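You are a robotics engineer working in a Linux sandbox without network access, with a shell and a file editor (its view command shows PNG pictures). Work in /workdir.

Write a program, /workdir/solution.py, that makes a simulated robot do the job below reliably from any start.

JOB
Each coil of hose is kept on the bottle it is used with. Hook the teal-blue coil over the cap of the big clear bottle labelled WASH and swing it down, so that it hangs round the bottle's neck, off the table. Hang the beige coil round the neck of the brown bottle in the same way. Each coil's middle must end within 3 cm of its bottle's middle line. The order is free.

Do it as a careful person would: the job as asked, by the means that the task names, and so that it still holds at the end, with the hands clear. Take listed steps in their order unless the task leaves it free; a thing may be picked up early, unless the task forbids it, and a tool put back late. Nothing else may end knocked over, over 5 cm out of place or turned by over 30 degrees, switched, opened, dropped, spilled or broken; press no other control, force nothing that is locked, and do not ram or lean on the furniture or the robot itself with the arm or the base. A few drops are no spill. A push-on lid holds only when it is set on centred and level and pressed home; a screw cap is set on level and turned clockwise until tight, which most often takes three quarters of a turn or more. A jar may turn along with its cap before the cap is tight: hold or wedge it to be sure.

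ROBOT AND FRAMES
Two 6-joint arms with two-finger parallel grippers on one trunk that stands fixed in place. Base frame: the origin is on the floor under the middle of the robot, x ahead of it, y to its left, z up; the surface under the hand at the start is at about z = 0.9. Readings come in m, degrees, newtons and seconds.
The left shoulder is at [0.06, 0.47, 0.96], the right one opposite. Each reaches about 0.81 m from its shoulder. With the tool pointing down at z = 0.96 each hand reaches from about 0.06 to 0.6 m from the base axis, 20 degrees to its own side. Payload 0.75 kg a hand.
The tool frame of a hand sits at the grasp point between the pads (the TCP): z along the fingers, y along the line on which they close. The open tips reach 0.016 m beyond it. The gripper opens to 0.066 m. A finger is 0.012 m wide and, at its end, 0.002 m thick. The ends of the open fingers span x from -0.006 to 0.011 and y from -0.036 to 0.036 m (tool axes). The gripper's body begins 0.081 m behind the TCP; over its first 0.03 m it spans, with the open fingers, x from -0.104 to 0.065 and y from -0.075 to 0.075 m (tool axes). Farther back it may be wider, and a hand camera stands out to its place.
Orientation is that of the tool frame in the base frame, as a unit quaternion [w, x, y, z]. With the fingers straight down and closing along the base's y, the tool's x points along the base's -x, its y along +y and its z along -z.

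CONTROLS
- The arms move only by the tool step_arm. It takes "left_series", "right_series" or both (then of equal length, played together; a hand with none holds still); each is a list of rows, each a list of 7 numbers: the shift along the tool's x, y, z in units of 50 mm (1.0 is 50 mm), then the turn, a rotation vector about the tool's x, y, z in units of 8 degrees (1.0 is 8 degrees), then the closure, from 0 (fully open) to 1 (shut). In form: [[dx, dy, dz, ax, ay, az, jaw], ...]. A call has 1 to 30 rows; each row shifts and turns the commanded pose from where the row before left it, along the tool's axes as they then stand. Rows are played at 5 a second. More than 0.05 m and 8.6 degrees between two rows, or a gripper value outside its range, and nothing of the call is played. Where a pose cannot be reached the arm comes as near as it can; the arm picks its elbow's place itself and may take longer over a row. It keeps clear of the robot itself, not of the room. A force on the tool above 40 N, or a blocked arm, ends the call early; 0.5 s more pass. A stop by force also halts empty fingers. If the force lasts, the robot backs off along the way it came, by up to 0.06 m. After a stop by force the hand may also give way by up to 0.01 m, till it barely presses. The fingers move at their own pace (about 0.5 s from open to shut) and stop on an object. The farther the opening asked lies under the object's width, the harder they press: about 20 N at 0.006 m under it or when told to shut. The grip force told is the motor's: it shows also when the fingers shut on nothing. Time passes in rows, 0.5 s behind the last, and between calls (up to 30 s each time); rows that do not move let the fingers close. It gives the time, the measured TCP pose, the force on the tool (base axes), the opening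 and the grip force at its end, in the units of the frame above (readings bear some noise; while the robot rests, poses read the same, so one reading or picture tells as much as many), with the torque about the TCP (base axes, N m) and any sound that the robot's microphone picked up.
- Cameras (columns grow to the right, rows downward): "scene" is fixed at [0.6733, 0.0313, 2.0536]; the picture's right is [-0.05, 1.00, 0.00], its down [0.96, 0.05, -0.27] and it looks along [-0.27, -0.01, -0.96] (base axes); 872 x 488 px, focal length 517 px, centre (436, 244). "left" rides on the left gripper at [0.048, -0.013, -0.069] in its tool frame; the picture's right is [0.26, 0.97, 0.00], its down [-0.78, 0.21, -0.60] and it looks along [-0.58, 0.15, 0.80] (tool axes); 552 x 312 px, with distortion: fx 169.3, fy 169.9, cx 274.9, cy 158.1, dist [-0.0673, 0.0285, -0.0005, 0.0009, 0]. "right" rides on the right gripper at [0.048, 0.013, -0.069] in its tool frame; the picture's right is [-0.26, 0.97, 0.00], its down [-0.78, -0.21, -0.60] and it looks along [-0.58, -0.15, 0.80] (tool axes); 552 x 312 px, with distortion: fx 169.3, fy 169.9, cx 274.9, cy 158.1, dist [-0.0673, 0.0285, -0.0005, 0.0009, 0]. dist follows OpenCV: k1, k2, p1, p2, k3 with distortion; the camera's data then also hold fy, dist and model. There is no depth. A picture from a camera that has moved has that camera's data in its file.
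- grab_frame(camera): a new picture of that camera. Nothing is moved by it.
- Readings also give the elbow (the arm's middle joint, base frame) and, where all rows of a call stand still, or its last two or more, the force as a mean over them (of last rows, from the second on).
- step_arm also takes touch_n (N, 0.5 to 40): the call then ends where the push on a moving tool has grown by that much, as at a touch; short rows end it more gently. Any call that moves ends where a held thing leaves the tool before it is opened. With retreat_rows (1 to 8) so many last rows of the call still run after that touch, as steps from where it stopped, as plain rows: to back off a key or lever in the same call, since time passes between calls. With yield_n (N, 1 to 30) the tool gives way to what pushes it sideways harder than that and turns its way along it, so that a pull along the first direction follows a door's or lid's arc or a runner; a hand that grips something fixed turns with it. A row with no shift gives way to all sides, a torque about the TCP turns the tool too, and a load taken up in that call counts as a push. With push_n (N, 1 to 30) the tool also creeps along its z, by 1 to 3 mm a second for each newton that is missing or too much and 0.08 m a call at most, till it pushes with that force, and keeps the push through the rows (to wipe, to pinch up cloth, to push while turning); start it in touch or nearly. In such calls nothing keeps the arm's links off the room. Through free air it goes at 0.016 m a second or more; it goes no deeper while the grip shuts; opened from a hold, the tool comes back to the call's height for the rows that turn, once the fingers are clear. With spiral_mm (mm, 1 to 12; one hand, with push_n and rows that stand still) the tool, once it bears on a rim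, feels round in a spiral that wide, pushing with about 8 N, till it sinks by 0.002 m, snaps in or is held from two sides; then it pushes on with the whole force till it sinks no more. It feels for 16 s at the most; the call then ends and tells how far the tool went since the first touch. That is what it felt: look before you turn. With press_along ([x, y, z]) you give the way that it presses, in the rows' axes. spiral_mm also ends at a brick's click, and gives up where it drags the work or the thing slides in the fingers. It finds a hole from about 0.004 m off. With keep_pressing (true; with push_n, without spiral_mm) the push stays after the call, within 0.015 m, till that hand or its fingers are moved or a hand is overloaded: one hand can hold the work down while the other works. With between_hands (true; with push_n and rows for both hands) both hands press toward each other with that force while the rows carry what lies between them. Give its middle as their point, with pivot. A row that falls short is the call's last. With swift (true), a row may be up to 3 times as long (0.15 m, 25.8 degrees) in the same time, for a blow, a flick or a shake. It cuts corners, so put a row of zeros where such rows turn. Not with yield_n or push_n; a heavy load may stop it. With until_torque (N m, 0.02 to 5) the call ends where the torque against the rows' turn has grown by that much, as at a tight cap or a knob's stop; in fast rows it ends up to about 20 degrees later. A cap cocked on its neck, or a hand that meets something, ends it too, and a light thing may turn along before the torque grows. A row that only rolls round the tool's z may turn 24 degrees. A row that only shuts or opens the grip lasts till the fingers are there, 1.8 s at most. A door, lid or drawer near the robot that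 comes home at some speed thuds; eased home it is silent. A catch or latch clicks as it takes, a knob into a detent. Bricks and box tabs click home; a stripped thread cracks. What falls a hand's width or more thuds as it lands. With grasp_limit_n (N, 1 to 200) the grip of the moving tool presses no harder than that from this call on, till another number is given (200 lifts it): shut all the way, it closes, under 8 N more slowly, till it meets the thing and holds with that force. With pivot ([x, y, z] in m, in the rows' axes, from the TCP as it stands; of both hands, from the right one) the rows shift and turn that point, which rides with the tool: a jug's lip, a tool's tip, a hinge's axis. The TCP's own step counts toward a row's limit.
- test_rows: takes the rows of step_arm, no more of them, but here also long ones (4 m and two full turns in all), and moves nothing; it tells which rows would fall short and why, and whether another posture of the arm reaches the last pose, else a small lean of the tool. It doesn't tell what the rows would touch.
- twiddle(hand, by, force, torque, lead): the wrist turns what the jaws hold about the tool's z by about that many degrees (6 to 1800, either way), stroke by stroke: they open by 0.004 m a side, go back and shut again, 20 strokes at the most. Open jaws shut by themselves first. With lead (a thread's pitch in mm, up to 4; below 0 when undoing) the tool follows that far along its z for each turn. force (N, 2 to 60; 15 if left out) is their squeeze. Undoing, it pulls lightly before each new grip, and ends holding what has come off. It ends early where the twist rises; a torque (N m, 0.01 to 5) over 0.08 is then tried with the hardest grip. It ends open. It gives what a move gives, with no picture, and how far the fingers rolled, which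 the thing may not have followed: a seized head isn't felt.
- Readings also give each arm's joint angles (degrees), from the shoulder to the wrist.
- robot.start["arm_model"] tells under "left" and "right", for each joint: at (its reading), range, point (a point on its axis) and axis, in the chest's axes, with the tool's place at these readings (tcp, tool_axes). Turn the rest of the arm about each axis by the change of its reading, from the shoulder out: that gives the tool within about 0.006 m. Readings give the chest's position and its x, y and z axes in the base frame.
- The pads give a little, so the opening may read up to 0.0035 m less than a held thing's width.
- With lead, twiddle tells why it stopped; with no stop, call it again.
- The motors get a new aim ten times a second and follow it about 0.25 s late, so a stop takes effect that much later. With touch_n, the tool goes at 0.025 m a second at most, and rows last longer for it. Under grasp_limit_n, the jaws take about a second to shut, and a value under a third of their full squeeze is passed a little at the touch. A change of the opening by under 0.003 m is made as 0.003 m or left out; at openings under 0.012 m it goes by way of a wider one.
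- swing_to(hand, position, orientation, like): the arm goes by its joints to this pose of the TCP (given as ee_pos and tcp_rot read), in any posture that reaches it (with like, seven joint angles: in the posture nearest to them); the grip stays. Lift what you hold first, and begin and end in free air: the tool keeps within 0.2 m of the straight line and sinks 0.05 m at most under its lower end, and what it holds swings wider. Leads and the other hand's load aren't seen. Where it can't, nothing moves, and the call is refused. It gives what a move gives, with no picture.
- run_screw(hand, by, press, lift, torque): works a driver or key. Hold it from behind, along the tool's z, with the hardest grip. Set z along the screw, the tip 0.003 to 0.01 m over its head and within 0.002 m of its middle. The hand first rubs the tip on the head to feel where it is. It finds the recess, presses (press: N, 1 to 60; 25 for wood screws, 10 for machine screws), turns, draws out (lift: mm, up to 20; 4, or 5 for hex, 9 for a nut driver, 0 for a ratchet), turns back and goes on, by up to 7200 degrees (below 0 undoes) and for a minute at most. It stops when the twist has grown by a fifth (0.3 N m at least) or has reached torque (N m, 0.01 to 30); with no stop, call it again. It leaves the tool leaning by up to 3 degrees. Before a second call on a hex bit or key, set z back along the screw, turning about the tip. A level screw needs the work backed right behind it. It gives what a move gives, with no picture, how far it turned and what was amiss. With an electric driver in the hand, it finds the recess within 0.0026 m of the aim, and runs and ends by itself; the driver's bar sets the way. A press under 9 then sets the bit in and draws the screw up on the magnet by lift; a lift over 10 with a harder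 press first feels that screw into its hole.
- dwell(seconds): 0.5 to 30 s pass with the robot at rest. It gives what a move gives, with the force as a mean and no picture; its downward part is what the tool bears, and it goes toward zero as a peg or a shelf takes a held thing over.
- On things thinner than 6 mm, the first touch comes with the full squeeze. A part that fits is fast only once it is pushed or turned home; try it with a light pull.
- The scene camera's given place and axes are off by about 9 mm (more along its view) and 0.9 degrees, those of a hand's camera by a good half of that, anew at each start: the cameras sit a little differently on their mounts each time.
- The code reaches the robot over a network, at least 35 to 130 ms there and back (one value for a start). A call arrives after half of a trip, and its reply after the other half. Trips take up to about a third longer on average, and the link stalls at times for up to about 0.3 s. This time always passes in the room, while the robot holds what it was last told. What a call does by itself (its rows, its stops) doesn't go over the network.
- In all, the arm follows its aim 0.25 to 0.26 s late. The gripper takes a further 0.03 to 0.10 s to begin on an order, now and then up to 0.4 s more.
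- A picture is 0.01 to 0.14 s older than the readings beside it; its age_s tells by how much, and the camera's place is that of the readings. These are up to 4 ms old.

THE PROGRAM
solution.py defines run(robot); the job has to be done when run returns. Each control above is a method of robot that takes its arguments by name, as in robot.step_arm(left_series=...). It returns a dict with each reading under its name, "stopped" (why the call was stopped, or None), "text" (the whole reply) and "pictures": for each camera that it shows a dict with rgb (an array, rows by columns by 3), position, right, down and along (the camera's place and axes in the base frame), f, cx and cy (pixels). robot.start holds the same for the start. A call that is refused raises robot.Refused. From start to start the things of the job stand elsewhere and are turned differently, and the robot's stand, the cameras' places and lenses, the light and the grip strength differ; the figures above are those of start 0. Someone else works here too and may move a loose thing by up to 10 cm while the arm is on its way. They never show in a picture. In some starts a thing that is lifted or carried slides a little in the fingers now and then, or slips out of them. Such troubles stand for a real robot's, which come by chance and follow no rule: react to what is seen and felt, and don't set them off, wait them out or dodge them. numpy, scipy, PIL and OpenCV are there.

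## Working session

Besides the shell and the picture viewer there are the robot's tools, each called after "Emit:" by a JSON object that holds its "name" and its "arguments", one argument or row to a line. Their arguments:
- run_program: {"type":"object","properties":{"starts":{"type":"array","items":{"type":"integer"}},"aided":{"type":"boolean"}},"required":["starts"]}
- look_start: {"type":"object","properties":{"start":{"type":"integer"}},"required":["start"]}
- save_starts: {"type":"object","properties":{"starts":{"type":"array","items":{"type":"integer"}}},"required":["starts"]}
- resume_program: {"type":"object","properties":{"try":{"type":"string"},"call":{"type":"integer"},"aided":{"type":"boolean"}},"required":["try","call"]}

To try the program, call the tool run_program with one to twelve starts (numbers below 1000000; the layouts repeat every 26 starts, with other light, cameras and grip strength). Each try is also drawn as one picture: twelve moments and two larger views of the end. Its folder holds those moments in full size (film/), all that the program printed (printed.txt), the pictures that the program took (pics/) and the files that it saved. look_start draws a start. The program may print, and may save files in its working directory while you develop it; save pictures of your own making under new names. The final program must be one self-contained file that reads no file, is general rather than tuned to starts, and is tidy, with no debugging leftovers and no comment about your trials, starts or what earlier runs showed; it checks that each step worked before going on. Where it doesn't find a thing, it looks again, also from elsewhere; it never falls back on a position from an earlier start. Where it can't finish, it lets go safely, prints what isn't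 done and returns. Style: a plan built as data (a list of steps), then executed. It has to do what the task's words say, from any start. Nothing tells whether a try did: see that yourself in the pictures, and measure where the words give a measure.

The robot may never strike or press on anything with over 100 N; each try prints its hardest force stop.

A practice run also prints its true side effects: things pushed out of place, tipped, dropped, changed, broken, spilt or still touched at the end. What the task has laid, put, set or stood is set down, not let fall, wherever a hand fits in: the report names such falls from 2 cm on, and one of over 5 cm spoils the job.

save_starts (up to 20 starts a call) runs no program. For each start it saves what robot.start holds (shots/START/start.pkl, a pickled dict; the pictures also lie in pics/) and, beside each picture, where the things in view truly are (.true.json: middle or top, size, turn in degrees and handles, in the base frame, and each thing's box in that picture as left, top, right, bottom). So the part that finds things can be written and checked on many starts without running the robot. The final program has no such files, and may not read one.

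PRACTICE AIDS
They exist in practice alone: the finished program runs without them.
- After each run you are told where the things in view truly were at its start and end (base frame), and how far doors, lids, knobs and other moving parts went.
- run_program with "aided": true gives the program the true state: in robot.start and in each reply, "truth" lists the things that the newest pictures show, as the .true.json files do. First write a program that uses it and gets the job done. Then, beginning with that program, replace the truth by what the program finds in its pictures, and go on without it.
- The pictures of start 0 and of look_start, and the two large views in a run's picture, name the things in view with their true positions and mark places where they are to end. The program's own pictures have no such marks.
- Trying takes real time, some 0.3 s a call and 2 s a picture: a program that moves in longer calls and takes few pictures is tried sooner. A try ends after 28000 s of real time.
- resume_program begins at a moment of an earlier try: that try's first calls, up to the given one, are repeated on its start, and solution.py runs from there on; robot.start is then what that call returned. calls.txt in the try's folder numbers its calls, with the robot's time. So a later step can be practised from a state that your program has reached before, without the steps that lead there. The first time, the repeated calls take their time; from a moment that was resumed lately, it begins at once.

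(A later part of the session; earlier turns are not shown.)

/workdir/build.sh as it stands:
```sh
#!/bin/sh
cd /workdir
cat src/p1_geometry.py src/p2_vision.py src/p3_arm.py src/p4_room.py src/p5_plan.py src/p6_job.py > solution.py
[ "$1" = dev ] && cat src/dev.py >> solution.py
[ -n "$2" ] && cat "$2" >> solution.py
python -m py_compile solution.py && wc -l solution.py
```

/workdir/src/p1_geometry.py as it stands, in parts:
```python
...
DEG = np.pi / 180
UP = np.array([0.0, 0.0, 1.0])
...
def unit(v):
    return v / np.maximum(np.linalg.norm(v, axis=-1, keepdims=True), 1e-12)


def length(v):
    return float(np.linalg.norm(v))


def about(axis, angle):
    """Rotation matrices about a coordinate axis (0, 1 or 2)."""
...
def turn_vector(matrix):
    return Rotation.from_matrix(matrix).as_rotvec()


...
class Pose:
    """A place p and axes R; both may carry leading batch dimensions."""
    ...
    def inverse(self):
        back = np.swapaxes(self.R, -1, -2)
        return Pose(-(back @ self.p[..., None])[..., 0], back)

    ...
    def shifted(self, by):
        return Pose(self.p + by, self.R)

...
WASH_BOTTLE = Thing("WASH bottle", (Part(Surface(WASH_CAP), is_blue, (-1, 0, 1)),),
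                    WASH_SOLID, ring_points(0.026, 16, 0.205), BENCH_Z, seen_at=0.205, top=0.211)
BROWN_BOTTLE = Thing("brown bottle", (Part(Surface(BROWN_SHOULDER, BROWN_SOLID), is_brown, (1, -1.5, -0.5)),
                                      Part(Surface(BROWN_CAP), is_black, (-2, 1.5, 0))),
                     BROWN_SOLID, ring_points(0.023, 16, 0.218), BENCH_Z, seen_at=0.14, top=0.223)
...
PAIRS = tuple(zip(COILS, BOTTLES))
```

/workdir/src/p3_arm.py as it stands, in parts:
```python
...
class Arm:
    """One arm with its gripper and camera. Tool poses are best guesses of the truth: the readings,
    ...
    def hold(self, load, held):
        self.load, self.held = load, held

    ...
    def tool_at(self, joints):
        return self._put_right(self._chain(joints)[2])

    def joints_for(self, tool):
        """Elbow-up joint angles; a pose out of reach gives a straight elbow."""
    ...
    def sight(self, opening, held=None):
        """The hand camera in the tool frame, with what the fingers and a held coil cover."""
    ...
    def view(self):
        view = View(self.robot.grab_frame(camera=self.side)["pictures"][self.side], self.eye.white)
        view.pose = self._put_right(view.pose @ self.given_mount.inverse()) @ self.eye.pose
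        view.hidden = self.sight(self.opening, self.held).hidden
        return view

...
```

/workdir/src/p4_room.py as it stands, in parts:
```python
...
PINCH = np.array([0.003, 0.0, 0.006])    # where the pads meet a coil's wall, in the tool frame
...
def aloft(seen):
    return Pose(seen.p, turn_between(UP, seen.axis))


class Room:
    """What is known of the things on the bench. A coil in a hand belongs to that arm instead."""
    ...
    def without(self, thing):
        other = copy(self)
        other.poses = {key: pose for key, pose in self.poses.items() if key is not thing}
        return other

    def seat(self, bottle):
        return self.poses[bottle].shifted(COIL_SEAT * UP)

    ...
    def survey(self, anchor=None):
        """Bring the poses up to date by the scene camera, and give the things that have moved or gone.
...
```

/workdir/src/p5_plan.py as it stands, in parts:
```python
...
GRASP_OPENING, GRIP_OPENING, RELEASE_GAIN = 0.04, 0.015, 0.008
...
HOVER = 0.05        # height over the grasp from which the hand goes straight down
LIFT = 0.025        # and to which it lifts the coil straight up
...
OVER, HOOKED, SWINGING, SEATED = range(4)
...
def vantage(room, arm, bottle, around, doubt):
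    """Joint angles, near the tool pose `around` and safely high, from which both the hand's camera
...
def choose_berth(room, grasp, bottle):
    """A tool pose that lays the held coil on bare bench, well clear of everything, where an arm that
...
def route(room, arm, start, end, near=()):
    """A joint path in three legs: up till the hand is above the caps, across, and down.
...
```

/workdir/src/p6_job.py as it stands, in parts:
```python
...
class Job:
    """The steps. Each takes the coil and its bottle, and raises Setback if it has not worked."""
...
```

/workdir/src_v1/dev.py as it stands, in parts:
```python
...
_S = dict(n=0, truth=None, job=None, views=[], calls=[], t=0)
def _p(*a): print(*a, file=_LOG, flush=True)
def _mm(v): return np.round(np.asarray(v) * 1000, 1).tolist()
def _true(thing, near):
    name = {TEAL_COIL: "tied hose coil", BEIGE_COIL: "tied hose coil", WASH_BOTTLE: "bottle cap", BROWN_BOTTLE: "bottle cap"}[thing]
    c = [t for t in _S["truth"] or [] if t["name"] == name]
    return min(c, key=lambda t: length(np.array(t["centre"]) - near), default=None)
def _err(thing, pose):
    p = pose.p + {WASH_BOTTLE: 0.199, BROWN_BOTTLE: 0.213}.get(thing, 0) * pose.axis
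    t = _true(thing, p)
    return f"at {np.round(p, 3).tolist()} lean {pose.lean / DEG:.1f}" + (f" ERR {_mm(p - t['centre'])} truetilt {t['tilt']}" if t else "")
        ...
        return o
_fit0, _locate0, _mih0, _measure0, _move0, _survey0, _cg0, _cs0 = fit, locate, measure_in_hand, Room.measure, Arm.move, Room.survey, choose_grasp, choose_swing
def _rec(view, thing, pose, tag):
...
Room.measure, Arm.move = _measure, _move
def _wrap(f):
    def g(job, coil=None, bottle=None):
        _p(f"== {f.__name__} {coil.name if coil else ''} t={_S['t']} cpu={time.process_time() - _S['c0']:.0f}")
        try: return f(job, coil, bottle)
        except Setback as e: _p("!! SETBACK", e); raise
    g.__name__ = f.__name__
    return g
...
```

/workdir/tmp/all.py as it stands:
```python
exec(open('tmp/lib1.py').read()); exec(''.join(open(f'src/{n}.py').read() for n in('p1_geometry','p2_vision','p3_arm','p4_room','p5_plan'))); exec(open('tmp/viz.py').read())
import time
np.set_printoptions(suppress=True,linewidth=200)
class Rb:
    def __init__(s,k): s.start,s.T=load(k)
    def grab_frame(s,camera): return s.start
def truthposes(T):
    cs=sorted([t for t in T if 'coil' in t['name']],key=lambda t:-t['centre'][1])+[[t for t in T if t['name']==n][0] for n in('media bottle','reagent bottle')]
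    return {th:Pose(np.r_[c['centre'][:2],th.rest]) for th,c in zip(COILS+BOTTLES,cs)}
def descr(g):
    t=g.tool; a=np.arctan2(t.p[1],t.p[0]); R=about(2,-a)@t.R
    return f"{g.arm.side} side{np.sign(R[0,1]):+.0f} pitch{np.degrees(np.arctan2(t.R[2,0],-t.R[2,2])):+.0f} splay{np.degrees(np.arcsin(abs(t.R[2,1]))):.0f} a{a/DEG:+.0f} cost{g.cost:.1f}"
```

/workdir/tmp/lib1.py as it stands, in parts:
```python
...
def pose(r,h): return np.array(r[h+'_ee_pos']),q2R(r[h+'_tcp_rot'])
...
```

```bash
cd /workdir && python - <<'E'
s=open('src/dev.py').read()
a=s.index('_fit0, _locate0'); b=s.index('def _wrap(f)')
new='''_fit0, _locate0, _mih0, _move0, _survey0, _cg0, _cs0, _aim0, _level0 = fit, locate, measure_in_hand, Arm.move, Room.survey, choose_grasp, choose_swing, Room._aim_scene_camera, Arm.level
def _rec(view, thing, pose, tag):
    _S["views"].append(dict(n=_S["n"], cam=_S["cam"], pic=_S["pic"], pose=(view.pose.p, view.pose.R), white=view.white, hidden=np.packbits(view.hidden), thing=thing.name,
                            seen=None if pose is None else (pose.p, pose.R), tag=tag, truth=_S["truth"], t=_S["t"]))
def fit(view, thing, pose, slack):
    o = _fit0(view, thing, pose, slack); _S.setdefault("fits", []).append(o); return o
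def _best():
    f = max(_S.get("fits") or [None], key=lambda f: f.score if f else 0); _S["fits"] = []
    return (f"score {f.score:.2f} (sup {f.support:.2f} shown {f.shown:.2f} n {f.count})" if f else "nofit")
def locate(view, thing, guess, slack, elsewhere=()):
    _S["fits"] = []; o = _locate0(view, thing, guess, slack, elsewhere); b = _best(); _rec(view, thing, o and o.pose, "locate")
    if _S["cam"] != "scene" or o is None or guess is None or length(o.pose.p - guess.p) > 0.012:
        _p(f"    pic{_S['n']} {_S['cam']} {thing.name}: {b}", _err(thing, o.pose) if o is not None else "NOT FOUND")
    return o
def measure_in_hand(arm, view):
    _S["fits"] = []; h0 = arm.held; hid = arm.sight(arm.opening).hidden; coil = arm.load
    try: return _mih0(arm, view)
    finally:
        v = copy(view); v.hidden = hid; _rec(v, coil, arm.tool @ arm.held, "hand")
        _p(f"    pic{_S['n']} in hand: {_best()} {_err(coil, arm.tool @ arm.held)} change {_mm(arm.held.p - h0.p)} {np.round(turn_vector(h0.R.T @ arm.held.R) / DEG, 1)} pinch {_mm((arm.held.inverse() @ Pose(PINCH)).p)}")
def _aim(s, view, thing, pose):
    _S["fits"] = []; r0 = s.scene_turn; o = _aim0(s, view, thing, pose)
    _p(f"    pic{_S['n']} scene aim by {thing.name}: {o} {_best()} turn {np.round(turn_vector(s.scene_turn @ r0.T) / DEG, 2)}")
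    return o
def _level(s, seen, rest):
    o = _level0(s, seen, rest); _p(f"      level -> skew {np.round(turn_vector(s.skew) / DEG, 1)} lift {s.lift * 1000:.1f}"); return o
def _move(s, path, pace=1.0, tolerance=0.004):
    try: _move0(s, path, pace, tolerance)
    finally: _p(f"     move miss {_mm(s.tool.p - s.tool_at(path[-1]).p)} q {np.round(s.joints / DEG)}")
def choose_grasp(room, coil, bottle):
    g = _cg0(room, coil, bottle); t = g.tool; a = np.arctan2(t.p[1], t.p[0]); R = about(2, -a) @ t.R
    _p(f"    grasp {g.arm.side} side{np.sign(R[0,1]):+.0f} pitch{np.degrees(np.arctan2(t.R[2,0],-t.R[2,2])):+.0f} splay{np.degrees(np.arcsin(abs(t.R[2,1]))):.0f} a{a/DEG:+.0f} cost{g.cost:.1f} hangs {g.hangs}")
    return g
def choose_swing(room, arm, held, bottle, start, step=10):
    sw, c = _cs0(room, arm, held, bottle, start, step)
    if step == 10: _p(f"    swing cost {c:.1f} tilt {sw[0].lean / DEG:.0f} up {(sw[0].R.T @ UP)[:2].round(2)} off {length(sw.p[3, :2]) * 1000:.0f}")
    return sw, c
def _rel(job, bottle):
    a = job.arm
    if a.load and _S["truth"] and bottle in job.room.poses:
        c = (a.tool @ a.held).p; b = job.room.poses[bottle].p + {WASH_BOTTLE: 0.199, BROWN_BOTTLE: 0.213}[bottle] * UP
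        tc, tb = _true(a.load, c), _true(bottle, b)
        if tc and tb: _p(f"    REL believed {_mm(c - b)} true {_mm(np.subtract(tc['centre'], tb['centre']))} RELERR {_mm(c - b - np.subtract(tc['centre'], tb['centre']))} aimed {job.room.aimed} in_view {bottle in job.room.in_view}")
_lu0 = Job._line_up
def _lu(s, bottle, needed):
    try: return _lu0(s, bottle, needed)
    finally: _rel(s, bottle)
Job._line_up = _lu
Room._aim_scene_camera, Arm.move, Arm.level = _aim, _move, _level
'''
s=s[:a]+new+s[b:]
s=s.replace('''        try: return f(job, coil, bottle)
''','''        try:
            o = f(job, coil, bottle)
            if f.__name__ == "hook": _rel(job, bottle)
            return o
''')
open('src/dev.py','w').write(s)
E
cat tmp/lib1.py | head -30; cat > tmp/smoke.py <<'E'
exec(open('tmp/all.py').read()); exec(open('src/p6_job.py').read())
import sys
for k in range(int(sys.argv[1]),int(sys.argv[2])):
    t0=time.time()
    rb=Rb(k); job=Job(rb); room=job.room; room.survey(); T=truthposes(rb.T)
    out=[f"{k:2d} lost={[t.name for t in room.lost]} err="+" ".join(f"{length(room.poses[t].p-T[t].p)*1000:.0f}" for t in room.poses)]
    room.poses=dict(T); room.lost=set(); room.depths=np.percentile([p.p[0] for p in T.values()],[0,100])
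    try:
        bottle=WASH_BOTTLE
        cap=room.poses[bottle].p+bottle.top*UP; arm=min(job.arms,key=lambda arm:length(cap-arm.shoulder))
        x,y,_=outward=unit((cap-arm.shoulder)*[1,1,0]); around=Pose(cap+0.06*(UP-outward),about(2,np.arctan2(y,x))@about(1,np.pi))
        j=vantage(room,arm,bottle,around,0.025); route(room,arm,arm.home,j); out.append(f"gauge {arm.side} {np.round(j/DEG)}")
    except Setback as e: out.append("GAUGE!! "+str(e))
    for coil,bottle in PAIRS:
        try:
            g=choose_grasp(room,coil,bottle); arm=g.arm; s=descr(g)+f" hangs={g.hangs}"
            class A(Arm):
                opening=GRASP_OPENING
            arm.__class__=A
            tool=room.poses[coil]@g.tool; jh=arm.joints_for(tool.shifted(HOVER*UP)); route(room,arm,arm.home,jh,[coil])
            A.opening=GRIP_OPENING; arm.hold(coil,g.held); r2=room.without(coil); jl=arm.joints_for(tool.shifted(LIFT*UP))
            if g.hangs:
                sw,c=choose_swing(r2,arm,g.held,bottle,jl); s+=f" swing {c:.1f}"
                over=r2.poses[bottle]@sw[OVER]@g.held.inverse(); jv=vantage(r2,arm,bottle,over,0.01); route(r2,arm,jl,jv); route(r2,arm,jv,arm.joints_for(over),[bottle])
                room.poses[coil]=room.seat(bottle)
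            else:
                b=choose_berth(r2,g,bottle); route(r2,arm,jl,arm.joints_for(b.shifted(HOVER*UP))); room.poses[coil]=aloft(b@g.held); s+=f" berth {room.poses[coil].p.round(3)}"
                arm.hold(None,None); g=choose_grasp(room,coil,bottle); s+=" then "+descr(g)+f" hangs={g.hangs}"
            out.append(s)
        except Setback as e: out.append(coil.name+"!! "+str(e))
        for a in job.arms: a.hold(None,None); a.__class__=Arm
    print(" | ".join(out),f"{time.time()-t0:.0f}s",flush=True)
E
(python tmp/smoke.py 0 13 > tmp/s1.txt 2>&1 &  python tmp/smoke.py 13 26 > tmp/s2.txt 2>&1; wait); cat tmp/s1.txt tmp/s2.txt
```

```text
import numpy as np, pickle, cv2, json
from scipy.spatial.transform import Rotation as Rot
def q2R(q): return Rot.from_quat([q[1],q[2],q[3],q[0]]).as_matrix()
def R2q(R):
    x,y,z,w=Rot.from_matrix(R).as_quat(); return [float(w),float(x),float(y),float(z)]
def pose(r,h): return np.array(r[h+'_ee_pos']),q2R(r[h+'_tcp_rot'])
def tool(az,tilt,roll):
    R0=np.diag([-1.,1,-1])
    return Rot.from_euler('z',az,degrees=True).as_matrix()@Rot.from_euler('y',-tilt,degrees=True).as_matrix()@R0@Rot.from_euler('z',roll,degrees=True).as_matrix()
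def rows(p0,R0,p1,R1,jaw,step=0.03,ang=7):
    rv=Rot.from_matrix(R0.T@R1).as_rotvec()
    n=max(1,int(np.ceil(max(np.linalg.norm(p1-p0)/step,np.degrees(np.linalg.norm(rv))/ang))))
    out=[];R=R0
    for i in range(n):
        out.append(list(R.T@(p1-p0)/n/0.05)+list(np.degrees(rv)/n/8)+[jaw])
        R=R@Rot.from_rotvec(rv/n).as_matrix()
    return [[float(x) for x in r] for r in out]
def proj(c,P):
    P=np.asarray(P,float).reshape(-1,3)
    X=(P-np.array(c['position']))@np.array([c['right'],c['down'],c['along']]).T
    x=X[:,0]/X[:,2];y=X[:,1]/X[:,2]
    if 'dist' in c:
        k1,k2,p1,p2,k3=c['dist']; r2=x*x+y*y; g=1+k1*r2+k2*r2**2+k3*r2**3
        x,y=x*g+2*p1*x*y+p2*(r2+2*x*x),y*g+p1*(r2+2*y*y)+2*p2*x*y
    return np.c_[c['cx']+c['f']*x,c['cy']+c.get('fy',c['f'])*y]
def circ(c,r,z,n=72):
    a=np.linspace(0,2*np.pi,n); return np.c_[c[0]+r*np.cos(a),c[1]+r*np.sin(a),np.full(n,z)]
def draw(im,uv,s,col): cv2.polylines(im,[np.round(((uv+.5)*s-.5)*16).astype(np.int32)],False,col,1,cv2.LINE_AA,4)
def rot(axis,a):
    a=np.asarray(a,float); c,s=np.cos(a),np.sin(a); R=np.zeros(a.shape+(3,3)); i,j=(axis+1)%3,(axis+2)%3
 0 lost=[] err=23 22 26 23 | gauge right [ 51.  21.  45.  10. 102.  -1.] | left side+1 pitch+39 splay20 a-172 cost8.6 hangs=False berth [0.42  0.45  0.915] then left side+1 pitch+32 splay0 a+143 cost0.4 hangs=True | right side+1 pitch+24 splay0 a-66 cost0.4 hangs=True swing 1.9 11s
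 1 lost=[] err=5 6 10 7 | gauge left [-50.  19.  46.   2.  94.  -3.] | left side+1 pitch+39 splay0 a-147 cost1.1 hangs=True swing 2.4 | right side-1 pitch+24 splay0 a-174 cost0.4 hangs=True swing 3.0 11s
 2 lost=[] err=29 29 35 29 | gauge left [-51.  -3.  73. -10.  97.   2.] | left side+1 pitch+32 splay0 a-107 cost0.9 hangs=True swing 2.2 | right side+1 pitch+15 splay0 a-45 cost0.3 hangs=True swing 1.8 12s
 3 lost=[] err=24 22 26 15 | gauge left [-44.  16.  53.  10. 100.  -5.] | left side+1 pitch+32 splay0 a-177 cost4.4 hangs=True swing 1.6 | right side-1 pitch+39 splay0 a+97 cost1.1 hangs=True swing 3.0 12s
 4 lost=[] err=9 10 10 13 | gauge left [-61.   1.  71.   6.  87.  -7.] | left side+1 pitch+32 splay0 a-147 cost0.7 hangs=True swing 2.4 | right side+1 pitch+15 splay0 a-45 cost0.3 hangs=True swing 2.1 11s
 5 lost=[] err=11 11 13 13 | gauge left [-58.   6.  62.   5.  91.  -5.] | left side+1 pitch+32 splay0 a-177 cost0.6 hangs=True swing 1.8 | right side-1 pitch+24 splay0 a+156 cost0.5 hangs=True swing 3.3 10s
 6 lost=[] err=21 22 19 23 | gauge left [-37.   3.  68.   9.  97.  -6.] | left side-1 pitch+39 splay0 a+127 cost1.9 hangs=True swing 2.7 | right side-1 pitch+32 splay0 a-133 cost0.8 hangs=True swing 4.0 11s
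 7 lost=[] err=9 12 12 14 | gauge left [-43.   0.  67. -11. 103.   6.] | left side+1 pitch+32 splay0 a-147 cost0.8 hangs=True swing 2.3 | right side+1 pitch+32 splay0 a-27 cost1.0 hangs=True swing 2.2 12s
 8 lost=[] err=4 5 6 7 | gauge left [-52.   5.  66.  -9.  97.   2.] | left side+1 pitch+24 splay0 a+164 cost0.4 hangs=True swing 2.0 | right side+1 pitch+24 splay0 a-56 cost0.3 hangs=True swing 2.5 11s
 9 lost=[] err=19 22 21 26 | gauge left [-51.   1.  71.   2.  87.  -1.] | left side-1 pitch+24 splay0 a+46 cost0.5 hangs=True swing 2.0 | right side+1 pitch+24 splay0 a-56 cost0.3 hangs=True swing 2.1 13s
10 lost=[] err=16 25 21 29 | gauge left [-63. -15.  85.   6.  90. -10.] | left side+1 pitch+32 splay0 a-147 cost0.7 hangs=True swing 1.9 | right side+1 pitch+24 splay0 a-56 cost0.3 hangs=True swing 2.7 13s
11 lost=[] err=26 28 23 27 | gauge left [-27.  11.  58.   7.  97.  -4.] | left side+1 pitch+39 splay0 a-107 cost1.5 hangs=True swing 2.6 | right side-1 pitch+32 splay0 a+157 cost0.6 hangs=True swing 3.8 12s
12 lost=[] err=31 33 35 37 | gauge left [-48.  11.  56.   1.  92.  -3.] | left side+1 pitch+32 splay0 a+153 cost0.7 hangs=True swing 2.5 | right side-1 pitch+24 splay0 a+156 cost0.4 hangs=True swing 3.0 13s
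13 lost=[] err=14 7 15 9 | gauge left [-47.  -8.  75.   1.  91.  -0.] | left side+1 pitch+24 splay0 a-176 cost0.4 hangs=True swing 2.1 | right side+1 pitch+32 splay0 a-47 cost0.5 hangs=True swing 2.2 11s
14 lost=[] err=4 9 7 13 | gauge left [-48.  11.  57.   1.  92.  -3.] | left side+1 pitch+32 splay0 a+163 cost1.5 hangs=True swing 2.3 | right side-1 pitch+32 splay0 a-133 cost0.7 hangs=True swing 3.7 11s
15 lost=[] err=10 10 11 11 | gauge left [-48.  29.  36.   1.  94.  -0.] | left side-1 pitch+32 splay0 a+107 cost0.8 hangs=True swing 3.7 | right side+1 pitch+32 splay0 a+23 cost0.6 hangs=True swing 2.9 11s
16 lost=[] err=25 29 31 34 | gauge left [-44.   5.  62. -11. 103.   2.] | left side+1 pitch+32 splay0 a-147 cost0.5 hangs=True swing 2.2 | right side-1 pitch+32 splay0 a-103 cost0.5 hangs=True swing 2.4 11s
17 lost=[] err=16 18 19 21 | gauge left [-60.  25.  41.   6.  93.  -4.] | right side+1 pitch+32 splay0 a-97 cost0.7 hangs=True swing 3.6 | right side-1 pitch+32 splay0 a-153 cost0.9 hangs=True swing 2.3 12s
18 lost=[] err=11 8 12 8 | gauge left [-58.   9.  59.   4.  92.  -5.] | left side+1 pitch+32 splay0 a+143 cost0.6 hangs=True swing 1.8 | right side+1 pitch+32 splay0 a+43 cost0.6 hangs=True swing 2.6 10s
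19 lost=[] err=8 8 12 13 | gauge left [-52.   0.  71.  -9.  97.   2.] | left side+1 pitch+24 splay0 a-156 cost0.4 hangs=True swing 2.2 | right side+1 pitch+24 splay0 a-46 cost0.3 hangs=True swing 2.4 11s
20 lost=[] err=5 5 5 5 | gauge left [-51.  21.  46. -10. 101.   1.] | left side+1 pitch+24 splay0 a-166 cost0.4 hangs=True swing 2.7 | right side-1 pitch+24 splay0 a+106 cost0.3 hangs=True swing 1.6 13s
21 lost=[] err=13 12 18 12 | gauge left [-57.  19.  50.   4.  90.  -2.] | left side+1 pitch+24 splay0 a+104 cost0.4 hangs=True swing 3.3 | right side+1 pitch+24 splay0 a-56 cost0.4 hangs=True swing 2.2 11s
22 lost=[] err=5 6 5 8 | gauge left [-37.   4.  63. -12. 104.   6.] | left side+1 pitch+32 splay0 a+163 cost0.7 hangs=True swing 2.1 | right side-1 pitch+24 splay0 a+156 cost0.4 hangs=True swing 3.2 13s
23 lost=[] err=8 11 14 12 | gauge left [-49.   6.  66.   2.  87.  -4.] | left side+1 pitch+39 splay0 a-147 cost1.0 hangs=True swing 1.9 | right side-1 pitch+32 splay0 a-143 cost0.7 hangs=True swing 3.6 13s
24 lost=[] err=30 30 39 35 | gauge left [-42.  15.  51.  -1.  93.   0.] | left side+1 pitch+39 splay0 a-167 cost1.5 hangs=True swing 2.2 | right side-1 pitch+24 splay0 a+156 cost0.4 hangs=True swing 3.3 12s
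25 lost=[] err=17 13 22 16 | gauge left [-44.  10.  59. -21.  88.   9.] | left side+1 pitch+32 splay0 a+173 cost0.7 hangs=True swing 1.9 | right side+1 pitch+15 splay0 a-55 cost0.3 hangs=True swing 1.9 14s
```

```bash
cd /workdir && ./build.sh dev
```

```text
1522 solution.py
```

Emit:
{"name": "run_program", "arguments": {
  "starts": [0,1,11,3],
  "aided": true
}}

```text
start 0: the program ran to its end; ended at 267 s after 172 calls; force stops 4, the hardest at 41 N; side effects: none; picture: runs/010_start0/film.png
truly, at the start (base frame, m): tied hose coil middle [0.692, 0.076, 0.913], turned 153.0 degrees; media bottle middle [0.37, -0.04, 1.004], turned 12.0 degrees; tied hose coil middle [0.535, -0.319, 0.913], turned 0.0 degrees; reagent bottle middle [0.398, -0.209, 1.01], turned 76.0 degrees; bottle cap middle [0.398, -0.21, 1.113], turned 76.0 degrees; record sheet middle [0.475, 0.625, 0.9], its own corners [[0.572, 0.779, 0.9], [0.362, 0.768, 0.9], [0.378, 0.471, 0.9], [0.588, 0.482, 0.9]], 100% lying open; pen middle [0.45, 0.691, 0.906], turned -170.0 degrees; beaker middle [0.614, 0.272, 0.94], turned -150.0 degrees; bottle cap middle [0.37, -0.04, 1.099], turned 12.0 degrees; paper towel middle [0.681, 0.478, 0.922], its own corners [[0.628, 0.438, 0.9], [0.634, 0.41, 0.947], [0.741, 0.531, 0.942], [0.736, 0.545, 0.908]], 24% lying open
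truly, at the end (base frame, m): tied hose coil middle [0.362, -0.045, 1.05], turned -177.0 degrees; media bottle middle [0.37, -0.04, 1.004], turned 12.0 degrees; tied hose coil middle [0.405, -0.21, 1.055], turned 61.0 degrees; reagent bottle middle [0.399, -0.209, 1.01], turned 76.0 degrees; bottle cap middle [0.398, -0.21, 1.113], turned 76.0 degrees; record sheet middle [0.475, 0.625, 0.9], its own corners [[0.572, 0.779, 0.9], [0.362, 0.768, 0.9], [0.378, 0.471, 0.9], [0.588, 0.482, 0.9]], 100% lying open; pen middle [0.45, 0.691, 0.906], turned -170.0 degrees; beaker middle [0.614, 0.272, 0.94], turned -150.0 degrees; bottle cap middle [0.37, -0.04, 1.099], turned 12.0 degrees; paper towel middle [0.681, 0.478, 0.922], its own corners [[0.628, 0.438, 0.9], [0.634, 0.41, 0.947], [0.741, 0.531, 0.942], [0.736, 0.545, 0.908]], 24% lying open
truly, parts that move: evaporator valve turns from 0 (shut) to 180 (open) degrees: 180 at the start, 180 to 180 on the way, 180 at the end; coater valve turns from 0 (shut) to 180 (open) degrees: 180 at the start, 180 to 180 on the way, 180 at the end; purge valve turns from 0 (shut) to 180 (open) degrees: 180 at the start, 180 to 180 on the way, 180 at the end; upper stand clamp slides from 0 (shut) to 60 (open) mm: -0 at the start, -0 to -0 on the way, -0 at the end; lower stand clamp slides from -70 (shut) to 10 (open) mm: -0 at the start, -0 to -0 on the way, -0 at the end; earth leakage switch test button slides from 0 (shut) to 3 (open) mm: -0 at the start, -0 to -0 on the way, -0 at the end; gas panel inlet valve turns from 0 (shut) to 180 (open) degrees: 180 at the start, 180 to 180 on the way, 180 at the end; gas panel regulator turns from 0 (shut) to 270 (open) degrees: 0 at the start, 0 to 0 on the way, 0 at the end
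take: the left arm ended its move early: stopped in row 6 (left hand): the force on the tool passed its limit at 40 N (the readings are from after the stop); the commanded pose is now the measured one
back_off: the left arm ended its move early: stopped in row 5 (left hand): the force on the tool passed its limit at 40 N (the readings are from after the stop); the commanded pose is now the measured one
lift: the teal-blue coil has to be laid in a better place and taken anew
lay_down: the left arm ended its move early: stopped in row 3 (left hand): the force on the tool passed its limit at 41 N (the readings are from after the stop); the commanded pose is now the measured one
lay_down: the left arm ended its move early: stopped in row 3 (left hand): the force on the tool passed its limit at 40 N (the readings are from after the stop); the commanded pose is now the measured one
Done: the teal-blue coil hangs on the WASH bottle, 7 mm from its middle line.
Done: the beige coil hangs on the brown bottle, 7 mm from its middle line.

start 1: the program ran to its end; ended at 126 s after 84 calls; force stops 0; side effects: none; picture: runs/010_start1/film.png
truly, at the start (base frame, m): tied hose coil middle [0.678, 0.167, 0.913], turned 36.0 degrees; media bottle middle [0.422, 0.094, 1.004], turned -22.0 degrees; tied hose coil middle [0.543, -0.144, 0.913], turned -92.0 degrees; reagent bottle middle [0.407, -0.063, 1.01], turned 168.0 degrees; beaker middle [0.614, 0.422, 0.94], turned -150.0 degrees; bottle cap middle [0.422, 0.094, 1.099], turned -22.0 degrees; bottle cap middle [0.408, -0.063, 1.113], turned 168.0 degrees; record sheet middle [0.475, 0.775, 0.9], its own corners [[0.572, 0.929, 0.9], [0.362, 0.918, 0.9], [0.378, 0.621, 0.9], [0.588, 0.632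, 0.9]], 100% lying open
truly, at the end (base frame, m): tied hose coil middle [0.408, 0.096, 1.046], turned 11.0 degrees; media bottle middle [0.422, 0.094, 1.004], turned -21.0 degrees; tied hose coil middle [0.399, -0.064, 1.056], turned -92.0 degrees; reagent bottle middle [0.407, -0.063, 1.01], turned 168.0 degrees; beaker middle [0.614, 0.422, 0.94], turned -150.0 degrees; bottle cap middle [0.422, 0.094, 1.099], turned -21.0 degrees; bottle cap middle [0.408, -0.063, 1.113], turned 168.0 degrees; record sheet middle [0.475, 0.775, 0.9], its own corners [[0.572, 0.929, 0.9], [0.362, 0.918, 0.9], [0.378, 0.621, 0.9], [0.588, 0.632, 0.9]], 100% lying open
truly, parts that move: coater valve turns from 0 (shut) to 180 (open) degrees: 180 at the start, 180 to 180 on the way, 180 at the end; evaporator valve turns from 0 (shut) to 180 (open) degrees: 180 at the start, 180 to 180 on the way, 180 at the end; purge valve turns from 0 (shut) to 180 (open) degrees: 180 at the start, 180 to 180 on the way, 180 at the end; upper stand clamp slides from 0 (shut) to 60 (open) mm: -0 at the start, -0 to -0 on the way, -0 at the end; lower stand clamp slides from -70 (shut) to 10 (open) mm: -0 at the start, -0 to -0 on the way, -0 at the end
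Done: the teal-blue coil hangs on the WASH bottle, 17 mm from its middle line.
Done: the beige coil hangs on the brown bottle, 13 mm from its middle line.

start 11: the program ran to its end; ended at 139 s after 108 calls; force stops 0; side effects: none; picture: runs/010_start11/film.png
truly, at the start (base frame, m): tied hose coil middle [0.651, 0.192, 0.913], turned 175.0 degrees; media bottle middle [0.502, 0.292, 1.004], turned -152.0 degrees; tied hose coil middle [0.58, -0.164, 0.913], turned 97.0 degrees; reagent bottle middle [0.441, 0.012, 1.01], turned -2.0 degrees; bottle cap middle [0.502, 0.292, 1.099], turned -152.0 degrees; beaker middle [0.664, 0.472, 0.94], turned -150.0 degrees
truly, at the end (base frame, m): tied hose coil middle [0.502, 0.292, 1.021], turned -174.0 degrees; media bottle middle [0.502, 0.292, 1.004], turned -152.0 degrees; tied hose coil middle [0.437, 0.01, 1.055], turned 106.0 degrees; reagent bottle middle [0.441, 0.012, 1.01], turned -2.0 degrees; bottle cap middle [0.502, 0.292, 1.099], turned -152.0 degrees; beaker middle [0.664, 0.472, 0.94], turned -150.0 degrees
truly, parts that move: upper stand clamp slides from 0 (shut) to 60 (open) mm: -0 at the start, -0 to -0 on the way, -0 at the end; purge valve turns from 0 (shut) to 180 (open) degrees: 180 at the start, 180 to 180 on the way, 180 at the end; evaporator valve turns from 0 (shut) to 180 (open) degrees: 180 at the start, 180 to 180 on the way, 180 at the end; coater valve turns from 0 (shut) to 180 (open) degrees: 180 at the start, 180 to 180 on the way, 180 at the end; lower stand clamp slides from -70 (shut) to 10 (open) mm: -0 at the start, -0 to -0 on the way, -0 at the end
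verify: the teal-blue coil does not hang on the WASH bottle
approach: no hand can get at the teal-blue coil
approach: no hand can get at the teal-blue coil
approach: no hand can get at the teal-blue coil
approach: no hand can get at the teal-blue coil
approach: no hand can get at the teal-blue coil
approach: no hand can get at the teal-blue coil
approach: no hand can get at the teal-blue coil
approach: no hand can get at the teal-blue coil
approach: no hand can get at the teal-blue coil
approach: no hand can get at the teal-blue coil
approach: no hand can get at the teal-blue coil
approach: no hand can get at the teal-blue coil
approach: no hand can get at the teal-blue coil
Not done: the teal-blue coil does not hang on the WASH bottle.
Done: the beige coil hangs on the brown bottle, 4 mm from its middle line.

start 3: the program ran to its end; ended at 143 s after 101 calls; force stops 0; side effects: none; picture: runs/010_start3/film.png
truly, at the start (base frame, m): tied hose coil middle [0.645, 0.189, 0.913], turned -101.0 degrees; media bottle middle [0.452, 0.184, 1.004], turned 150.0 degrees; tied hose coil middle [0.558, -0.239, 0.913], turned 140.0 degrees; reagent bottle middle [0.434, 0.004, 1.01], turned 22.0 degrees; bottle cap middle [0.452, 0.184, 1.099], turned 150.0 degrees; record sheet middle [0.525, 0.725, 0.9], its own corners [[0.622, 0.879, 0.9], [0.412, 0.868, 0.9], [0.428, 0.571, 0.9], [0.638, 0.582, 0.9]], 100% lying open; beaker middle [0.664, 0.372, 0.94], turned -150.0 degrees
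truly, at the end (base frame, m): tied hose coil middle [0.446, 0.179, 1.051], turned -79.0 degrees; media bottle middle [0.452, 0.184, 1.004], turned 150.0 degrees; tied hose coil middle [0.433, -0.003, 1.054], turned -133.0 degrees; reagent bottle middle [0.434, 0.004, 1.01], turned 22.0 degrees; bottle cap middle [0.452, 0.184, 1.099], turned 150.0 degrees; record sheet middle [0.525, 0.725, 0.9], its own corners [[0.622, 0.879, 0.9], [0.412, 0.868, 0.9], [0.428, 0.571, 0.9], [0.638, 0.582, 0.9]], 100% lying open; beaker middle [0.664, 0.372, 0.94], turned -150.0 degrees
truly, parts that move: evaporator valve turns from 0 (shut) to 180 (open) degrees: 180 at the start, 180 to 180 on the way, 180 at the end; purge valve turns from 0 (shut) to 180 (open) degrees: 180 at the start, 180 to 180 on the way, 180 at the end; coater valve turns from 0 (shut) to 180 (open) degrees: 180 at the start, 180 to 180 on the way, 180 at the end; upper stand clamp slides from 0 (shut) to 60 (open) mm: -0 at the start, -0 to -0 on the way, -0 at the end; lower stand clamp slides from -70 (shut) to 10 (open) mm: -0 at the start, -0 to -0 on the way, -0 at the end
Done: the teal-blue coil hangs on the WASH bottle, 8 mm from its middle line.
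Done: the beige coil hangs on the brown bottle, 7 mm from its middle line.
```

```bash
cd /workdir; grep -v "call \|move miss" runs/010_start11/dev.txt | cut -c1-260 | head -90
```

```text
mounts [[-7.6, 2.4, 9.2], [-2.8, 2.2, -2.0]]
== find teal-blue coil t=0 cpu=0
    pic1 scene WASH bottle: score 1.00 (sup 1.00 shown 1.00 n 42) at [0.486, 0.312, 1.099] lean 0.1 ERR [-16.0, 20.3, 0.1] truetilt 0
    pic1 scene brown bottle: score 0.78 (sup 0.78 shown 1.00 n 57) at [0.419, 0.028, 1.113] lean 0.4 ERR [-83.4, -264.0, 14.1] truetilt 0
    pic1 scene teal-blue coil: score 0.94 (sup 0.94 shown 1.00 n 139) at [0.635, 0.208, 0.913] lean 0.0 ERR [-16.1, 16.2, 0.2] truetilt 0
    pic1 scene beige coil: score 0.93 (sup 0.93 shown 1.00 n 124) at [0.556, -0.152, 0.913] lean 0.6 ERR [-24.0, 12.4, 0.5] truetilt 0
== gauge teal-blue coil t=0 cpu=1
    pic2 left WASH bottle: score 0.93 (sup 0.93 shown 1.00 n 50) at [0.499, 0.295, 1.1] lean 0.7 ERR [-3.2, 2.7, 0.5] truetilt 0
    pic3 scene aim by WASH bottle: True score 1.00 (sup 1.00 shown 1.00 n 42) turn [-1.02 -0.72  0.18]
== approach teal-blue coil t=2.9 cpu=1
    grasp left side+1 pitch+39 splay0 a-107 cost1.4 hangs True
    pic5 left teal-blue coil: score 0.77 (sup 0.97 shown 0.64 n 194) at [0.653, 0.194, 0.916] lean 2.1 ERR [2.5, 1.5, 3.1] truetilt 0
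      level -> skew [1.1 1.6 0.9] lift -4.9
    pic6 scene aim by teal-blue coil: True score 0.77 (sup 0.97 shown 0.63 n 91) turn [ 0.32 -0.32 -0.03]
== take teal-blue coil t=16.7 cpu=3
    pic7 left teal-blue coil: score 0.76 (sup 0.93 shown 0.67 n 201) at [0.656, 0.195, 0.913] lean 1.1 ERR [4.5, 2.6, -0.4] truetilt 0
      level -> skew [1.5 2.6 1.2] lift -5.2
    pic8 scene aim by teal-blue coil: True score 0.75 (sup 0.96 shown 0.61 n 87) turn [ 0.01 -0.06 -0.  ]
== lift teal-blue coil t=26.2 cpu=3
    pic9 in hand: score 0.54 (sup 0.93 shown 0.34 n 112) at [0.658, 0.195, 0.933] lean 1.1 ERR [3.1, 1.6, -0.4] truetilt 1 change [0.7, -0.6, 1.8] [ 1.6 -0.7 -2.6] pinch [55.7, -0.0, 1.3]
    pic10 scene aim by teal-blue coil: True score 0.75 (sup 0.96 shown 0.61 n 86) turn [-0.05  0.08  0.01]
== carry teal-blue coil t=29.1 cpu=3
    swing cost 2.2 tilt 20 up [0.34 0.  ] off 8
    pic11 in hand: score 0.54 (sup 0.93 shown 0.34 n 112) at [0.424, 0.292, 1.205] lean 29.4 ERR [1.5, 4.7, 0.0] truetilt 28 change [0.6, 0.7, 0.6] [-0.3 -1.3 -0.9] pinch [55.0, 0.0, 0.2]
    pic12 scene aim by teal-blue coil: True score 0.79 (sup 0.96 shown 0.68 n 104) turn [-0.31 -0.03  0.12]
    REL believed [-80.4, -1.3, 106.0] true [-80.0, -5.0, 106.0] RELERR [-0.4, 3.7, 0.0] aimed True in_view True
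== poise teal-blue coil t=36.4 cpu=4
    swing cost 2.5 tilt 20 up [0.34 0.  ] off 8
    pic13 in hand: score 0.53 (sup 0.92 shown 0.33 n 108) at [0.506, 0.285, 1.163] lean 19.7 ERR [2.3, 4.2, -0.4] truetilt 19 change [-0.9, 0.0, 0.2] [0.9 0.2 0.6] pinch [54.9, -0.0, 1.2]
    pic14 scene aim by teal-blue coil: True score 0.73 (sup 0.96 shown 0.58 n 86) turn [ 0.08  0.01 -0.02]
    REL believed [2.6, -9.3, 63.6] true [2.0, -11.0, 64.0] RELERR [0.6, 1.7, -0.4] aimed True in_view True
== hook teal-blue coil t=38.3 cpu=5
    pic15 in hand: score 0.44 (sup 0.75 shown 0.34 n 92) at [0.505, 0.287, 1.1] lean 20.4 ERR [3.2, 4.3, 0.2] truetilt 20 change [1.3, -0.2, -0.6] [-1.  -0.3 -0.7] pinch [55.2, -0.0, -0.4]
    REL believed [1.4, -7.2, 1.2] true [0.0, -9.0, 1.0] RELERR [1.4, 1.8, 0.2] aimed True in_view True
== swing_down teal-blue coil t=45.3 cpu=5
== let_go teal-blue coil t=51.1 cpu=5
== park teal-blue coil t=59.1 cpu=5
== verify teal-blue coil t=68.6 cpu=6
== find teal-blue coil t=68.6 cpu=6
== find beige coil t=68.6 cpu=6
== gauge beige coil t=68.6 cpu=6
== approach beige coil t=68.6 cpu=6
    grasp right side-1 pitch+32 splay0 a+157 cost0.6 hangs True
== park  t=68.6 cpu=6
    pic19 right beige coil: score 0.76 (sup 0.91 shown 0.68 n 191) at [0.582, -0.166, 0.921] lean 2.8 ERR [2.0, -1.8, 8.0] truetilt 0
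      level -> skew [-0.4 -2.7 -0.2] lift -7.8
    pic20 scene aim by beige coil: True score 0.76 (sup 0.92 shown 0.69 n 83) turn [ 0.15 -0.14  0.02]
== take beige coil t=81.1 cpu=8
    pic21 right beige coil: score 0.74 (sup 0.90 shown 0.67 n 191) at [0.582, -0.17, 0.914] lean 1.6 ERR [1.6, -5.6, 1.5] truetilt 0
      level -> skew [-1.7 -2.8 -1.1] lift -10.8
    pic22 scene aim by beige coil: True score 0.74 (sup 0.91 shown 0.66 n 77) turn [-0.09 -0.06  0.03]
== lift beige coil t=92.3 cpu=8
    pic23 in hand: score 0.58 (sup 0.92 shown 0.40 n 120) at [0.581, -0.173, 0.938] lean 2.1 ERR [1.3, -4.9, -1.7] truetilt 1 change [-3.6, 0.5, -2.1] [ 0.   2.  -3.5] pinch [55.5, 0.0, 3.3]
    pic24 scene aim by beige coil: True score 0.71 (sup 0.93 shown 0.60 n 75) turn [ 0.05  0.02 -0.01]
== carry beige coil t=95.2 cpu=9
    swing cost 3.9 tilt 20 up [ 0.17 -0.3 ] off 8
    pic25 in hand: score 0.56 (sup 0.89 shown 0.40 n 116) at [0.433, -0.074, 1.219] lean 21.2 ERR [-1.7, -3.1, 1.4] truetilt 20 change [-0.2, 0.0, 0.0] [-0.7 -1.3 -0.2] pinch [55.6, 0.0, 2.1]
    pic26 scene aim by beige coil: True score 0.85 (sup 0.97 shown 0.77 n 117) turn [-0.29  0.05  0.1 ]
    REL believed [-7.1, -81.4, 106.4] true [-5.0, -83.0, 105.0] RELERR [-2.1, 1.6, 1.4] aimed True in_view True
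== poise beige coil t=102.0 cpu=10
    swing cost 3.8 tilt 20 up [ 0.17 -0.3 ] off 8
    pic27 in hand: score 0.57 (sup 0.91 shown 0.40 n 121) at [0.434, 0.009, 1.172] lean 18.6 ERR [-1.3, -1.8, 0.8] truetilt 19 change [0.6, -0.6, -0.3] [0.6 1.3 0.4] pinch [54.9, 0.0, 2.8]
    pic28 scene aim by beige coil: True score 0.77 (sup 0.92 shown 0.71 n 99) turn [ 0.07  0.09 -0.04]
    REL believed [-5.1, 0.6, 58.8] true [-5.0, -1.0, 58.0] RELERR [-0.1, 1.6, 0.8] aimed True in_view True
== hook beige coil t=104.0 cpu=10
    pic29 in hand: score 0.44 (sup 0.69 shown 0.40 n 91) at [0.43, 0.011, 1.099] lean 21.0 ERR [1.4, -4.4, -0.1] truetilt 20 change [0.0, -0.2, -0.4] [-1.3  0.  -0.3] pinch [54.8, 0.0, 2.5]
    REL believed [-8.3, 2.0, -14.1] true [-11.0, 3.0, -14.0] RELERR [2.7, -1.0, -0.1] aimed True in_view True
== swing_down beige coil t=111.5 cpu=10
== let_go beige coil t=117.3 cpu=10
== park beige coil t=122.7 cpu=10
== verify beige coil t=130.5 cpu=11
== find beige coil t=130.5 cpu=11
== verify teal-blue coil t=130.5 cpu=11
== find teal-blue coil t=130.5 cpu=11
!! SETBACK the teal-blue coil does not hang on the WASH bottle
== back_off teal-blue coil t=130.5 cpu=11
== park teal-blue coil t=132.5 cpu=11
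== find teal-blue coil t=132.5 cpu=11
== gauge teal-blue coil t=132.5 cpu=12
== approach teal-blue coil t=132.5 cpu=12
!! SETBACK no hand can get at the teal-blue coil
== back_off teal-blue coil t=132.5 cpu=12
== park teal-blue coil t=133.9 cpu=12
== find teal-blue coil t=133.9 cpu=12
== gauge teal-blue coil t=133.9 cpu=12
== approach teal-blue coil t=133.9 cpu=12
!! SETBACK no hand can get at the teal-blue coil
== back_off teal-blue coil t=133.9 cpu=12
== park teal-blue coil t=133.9 cpu=12
== find teal-blue coil t=133.9 cpu=12
```

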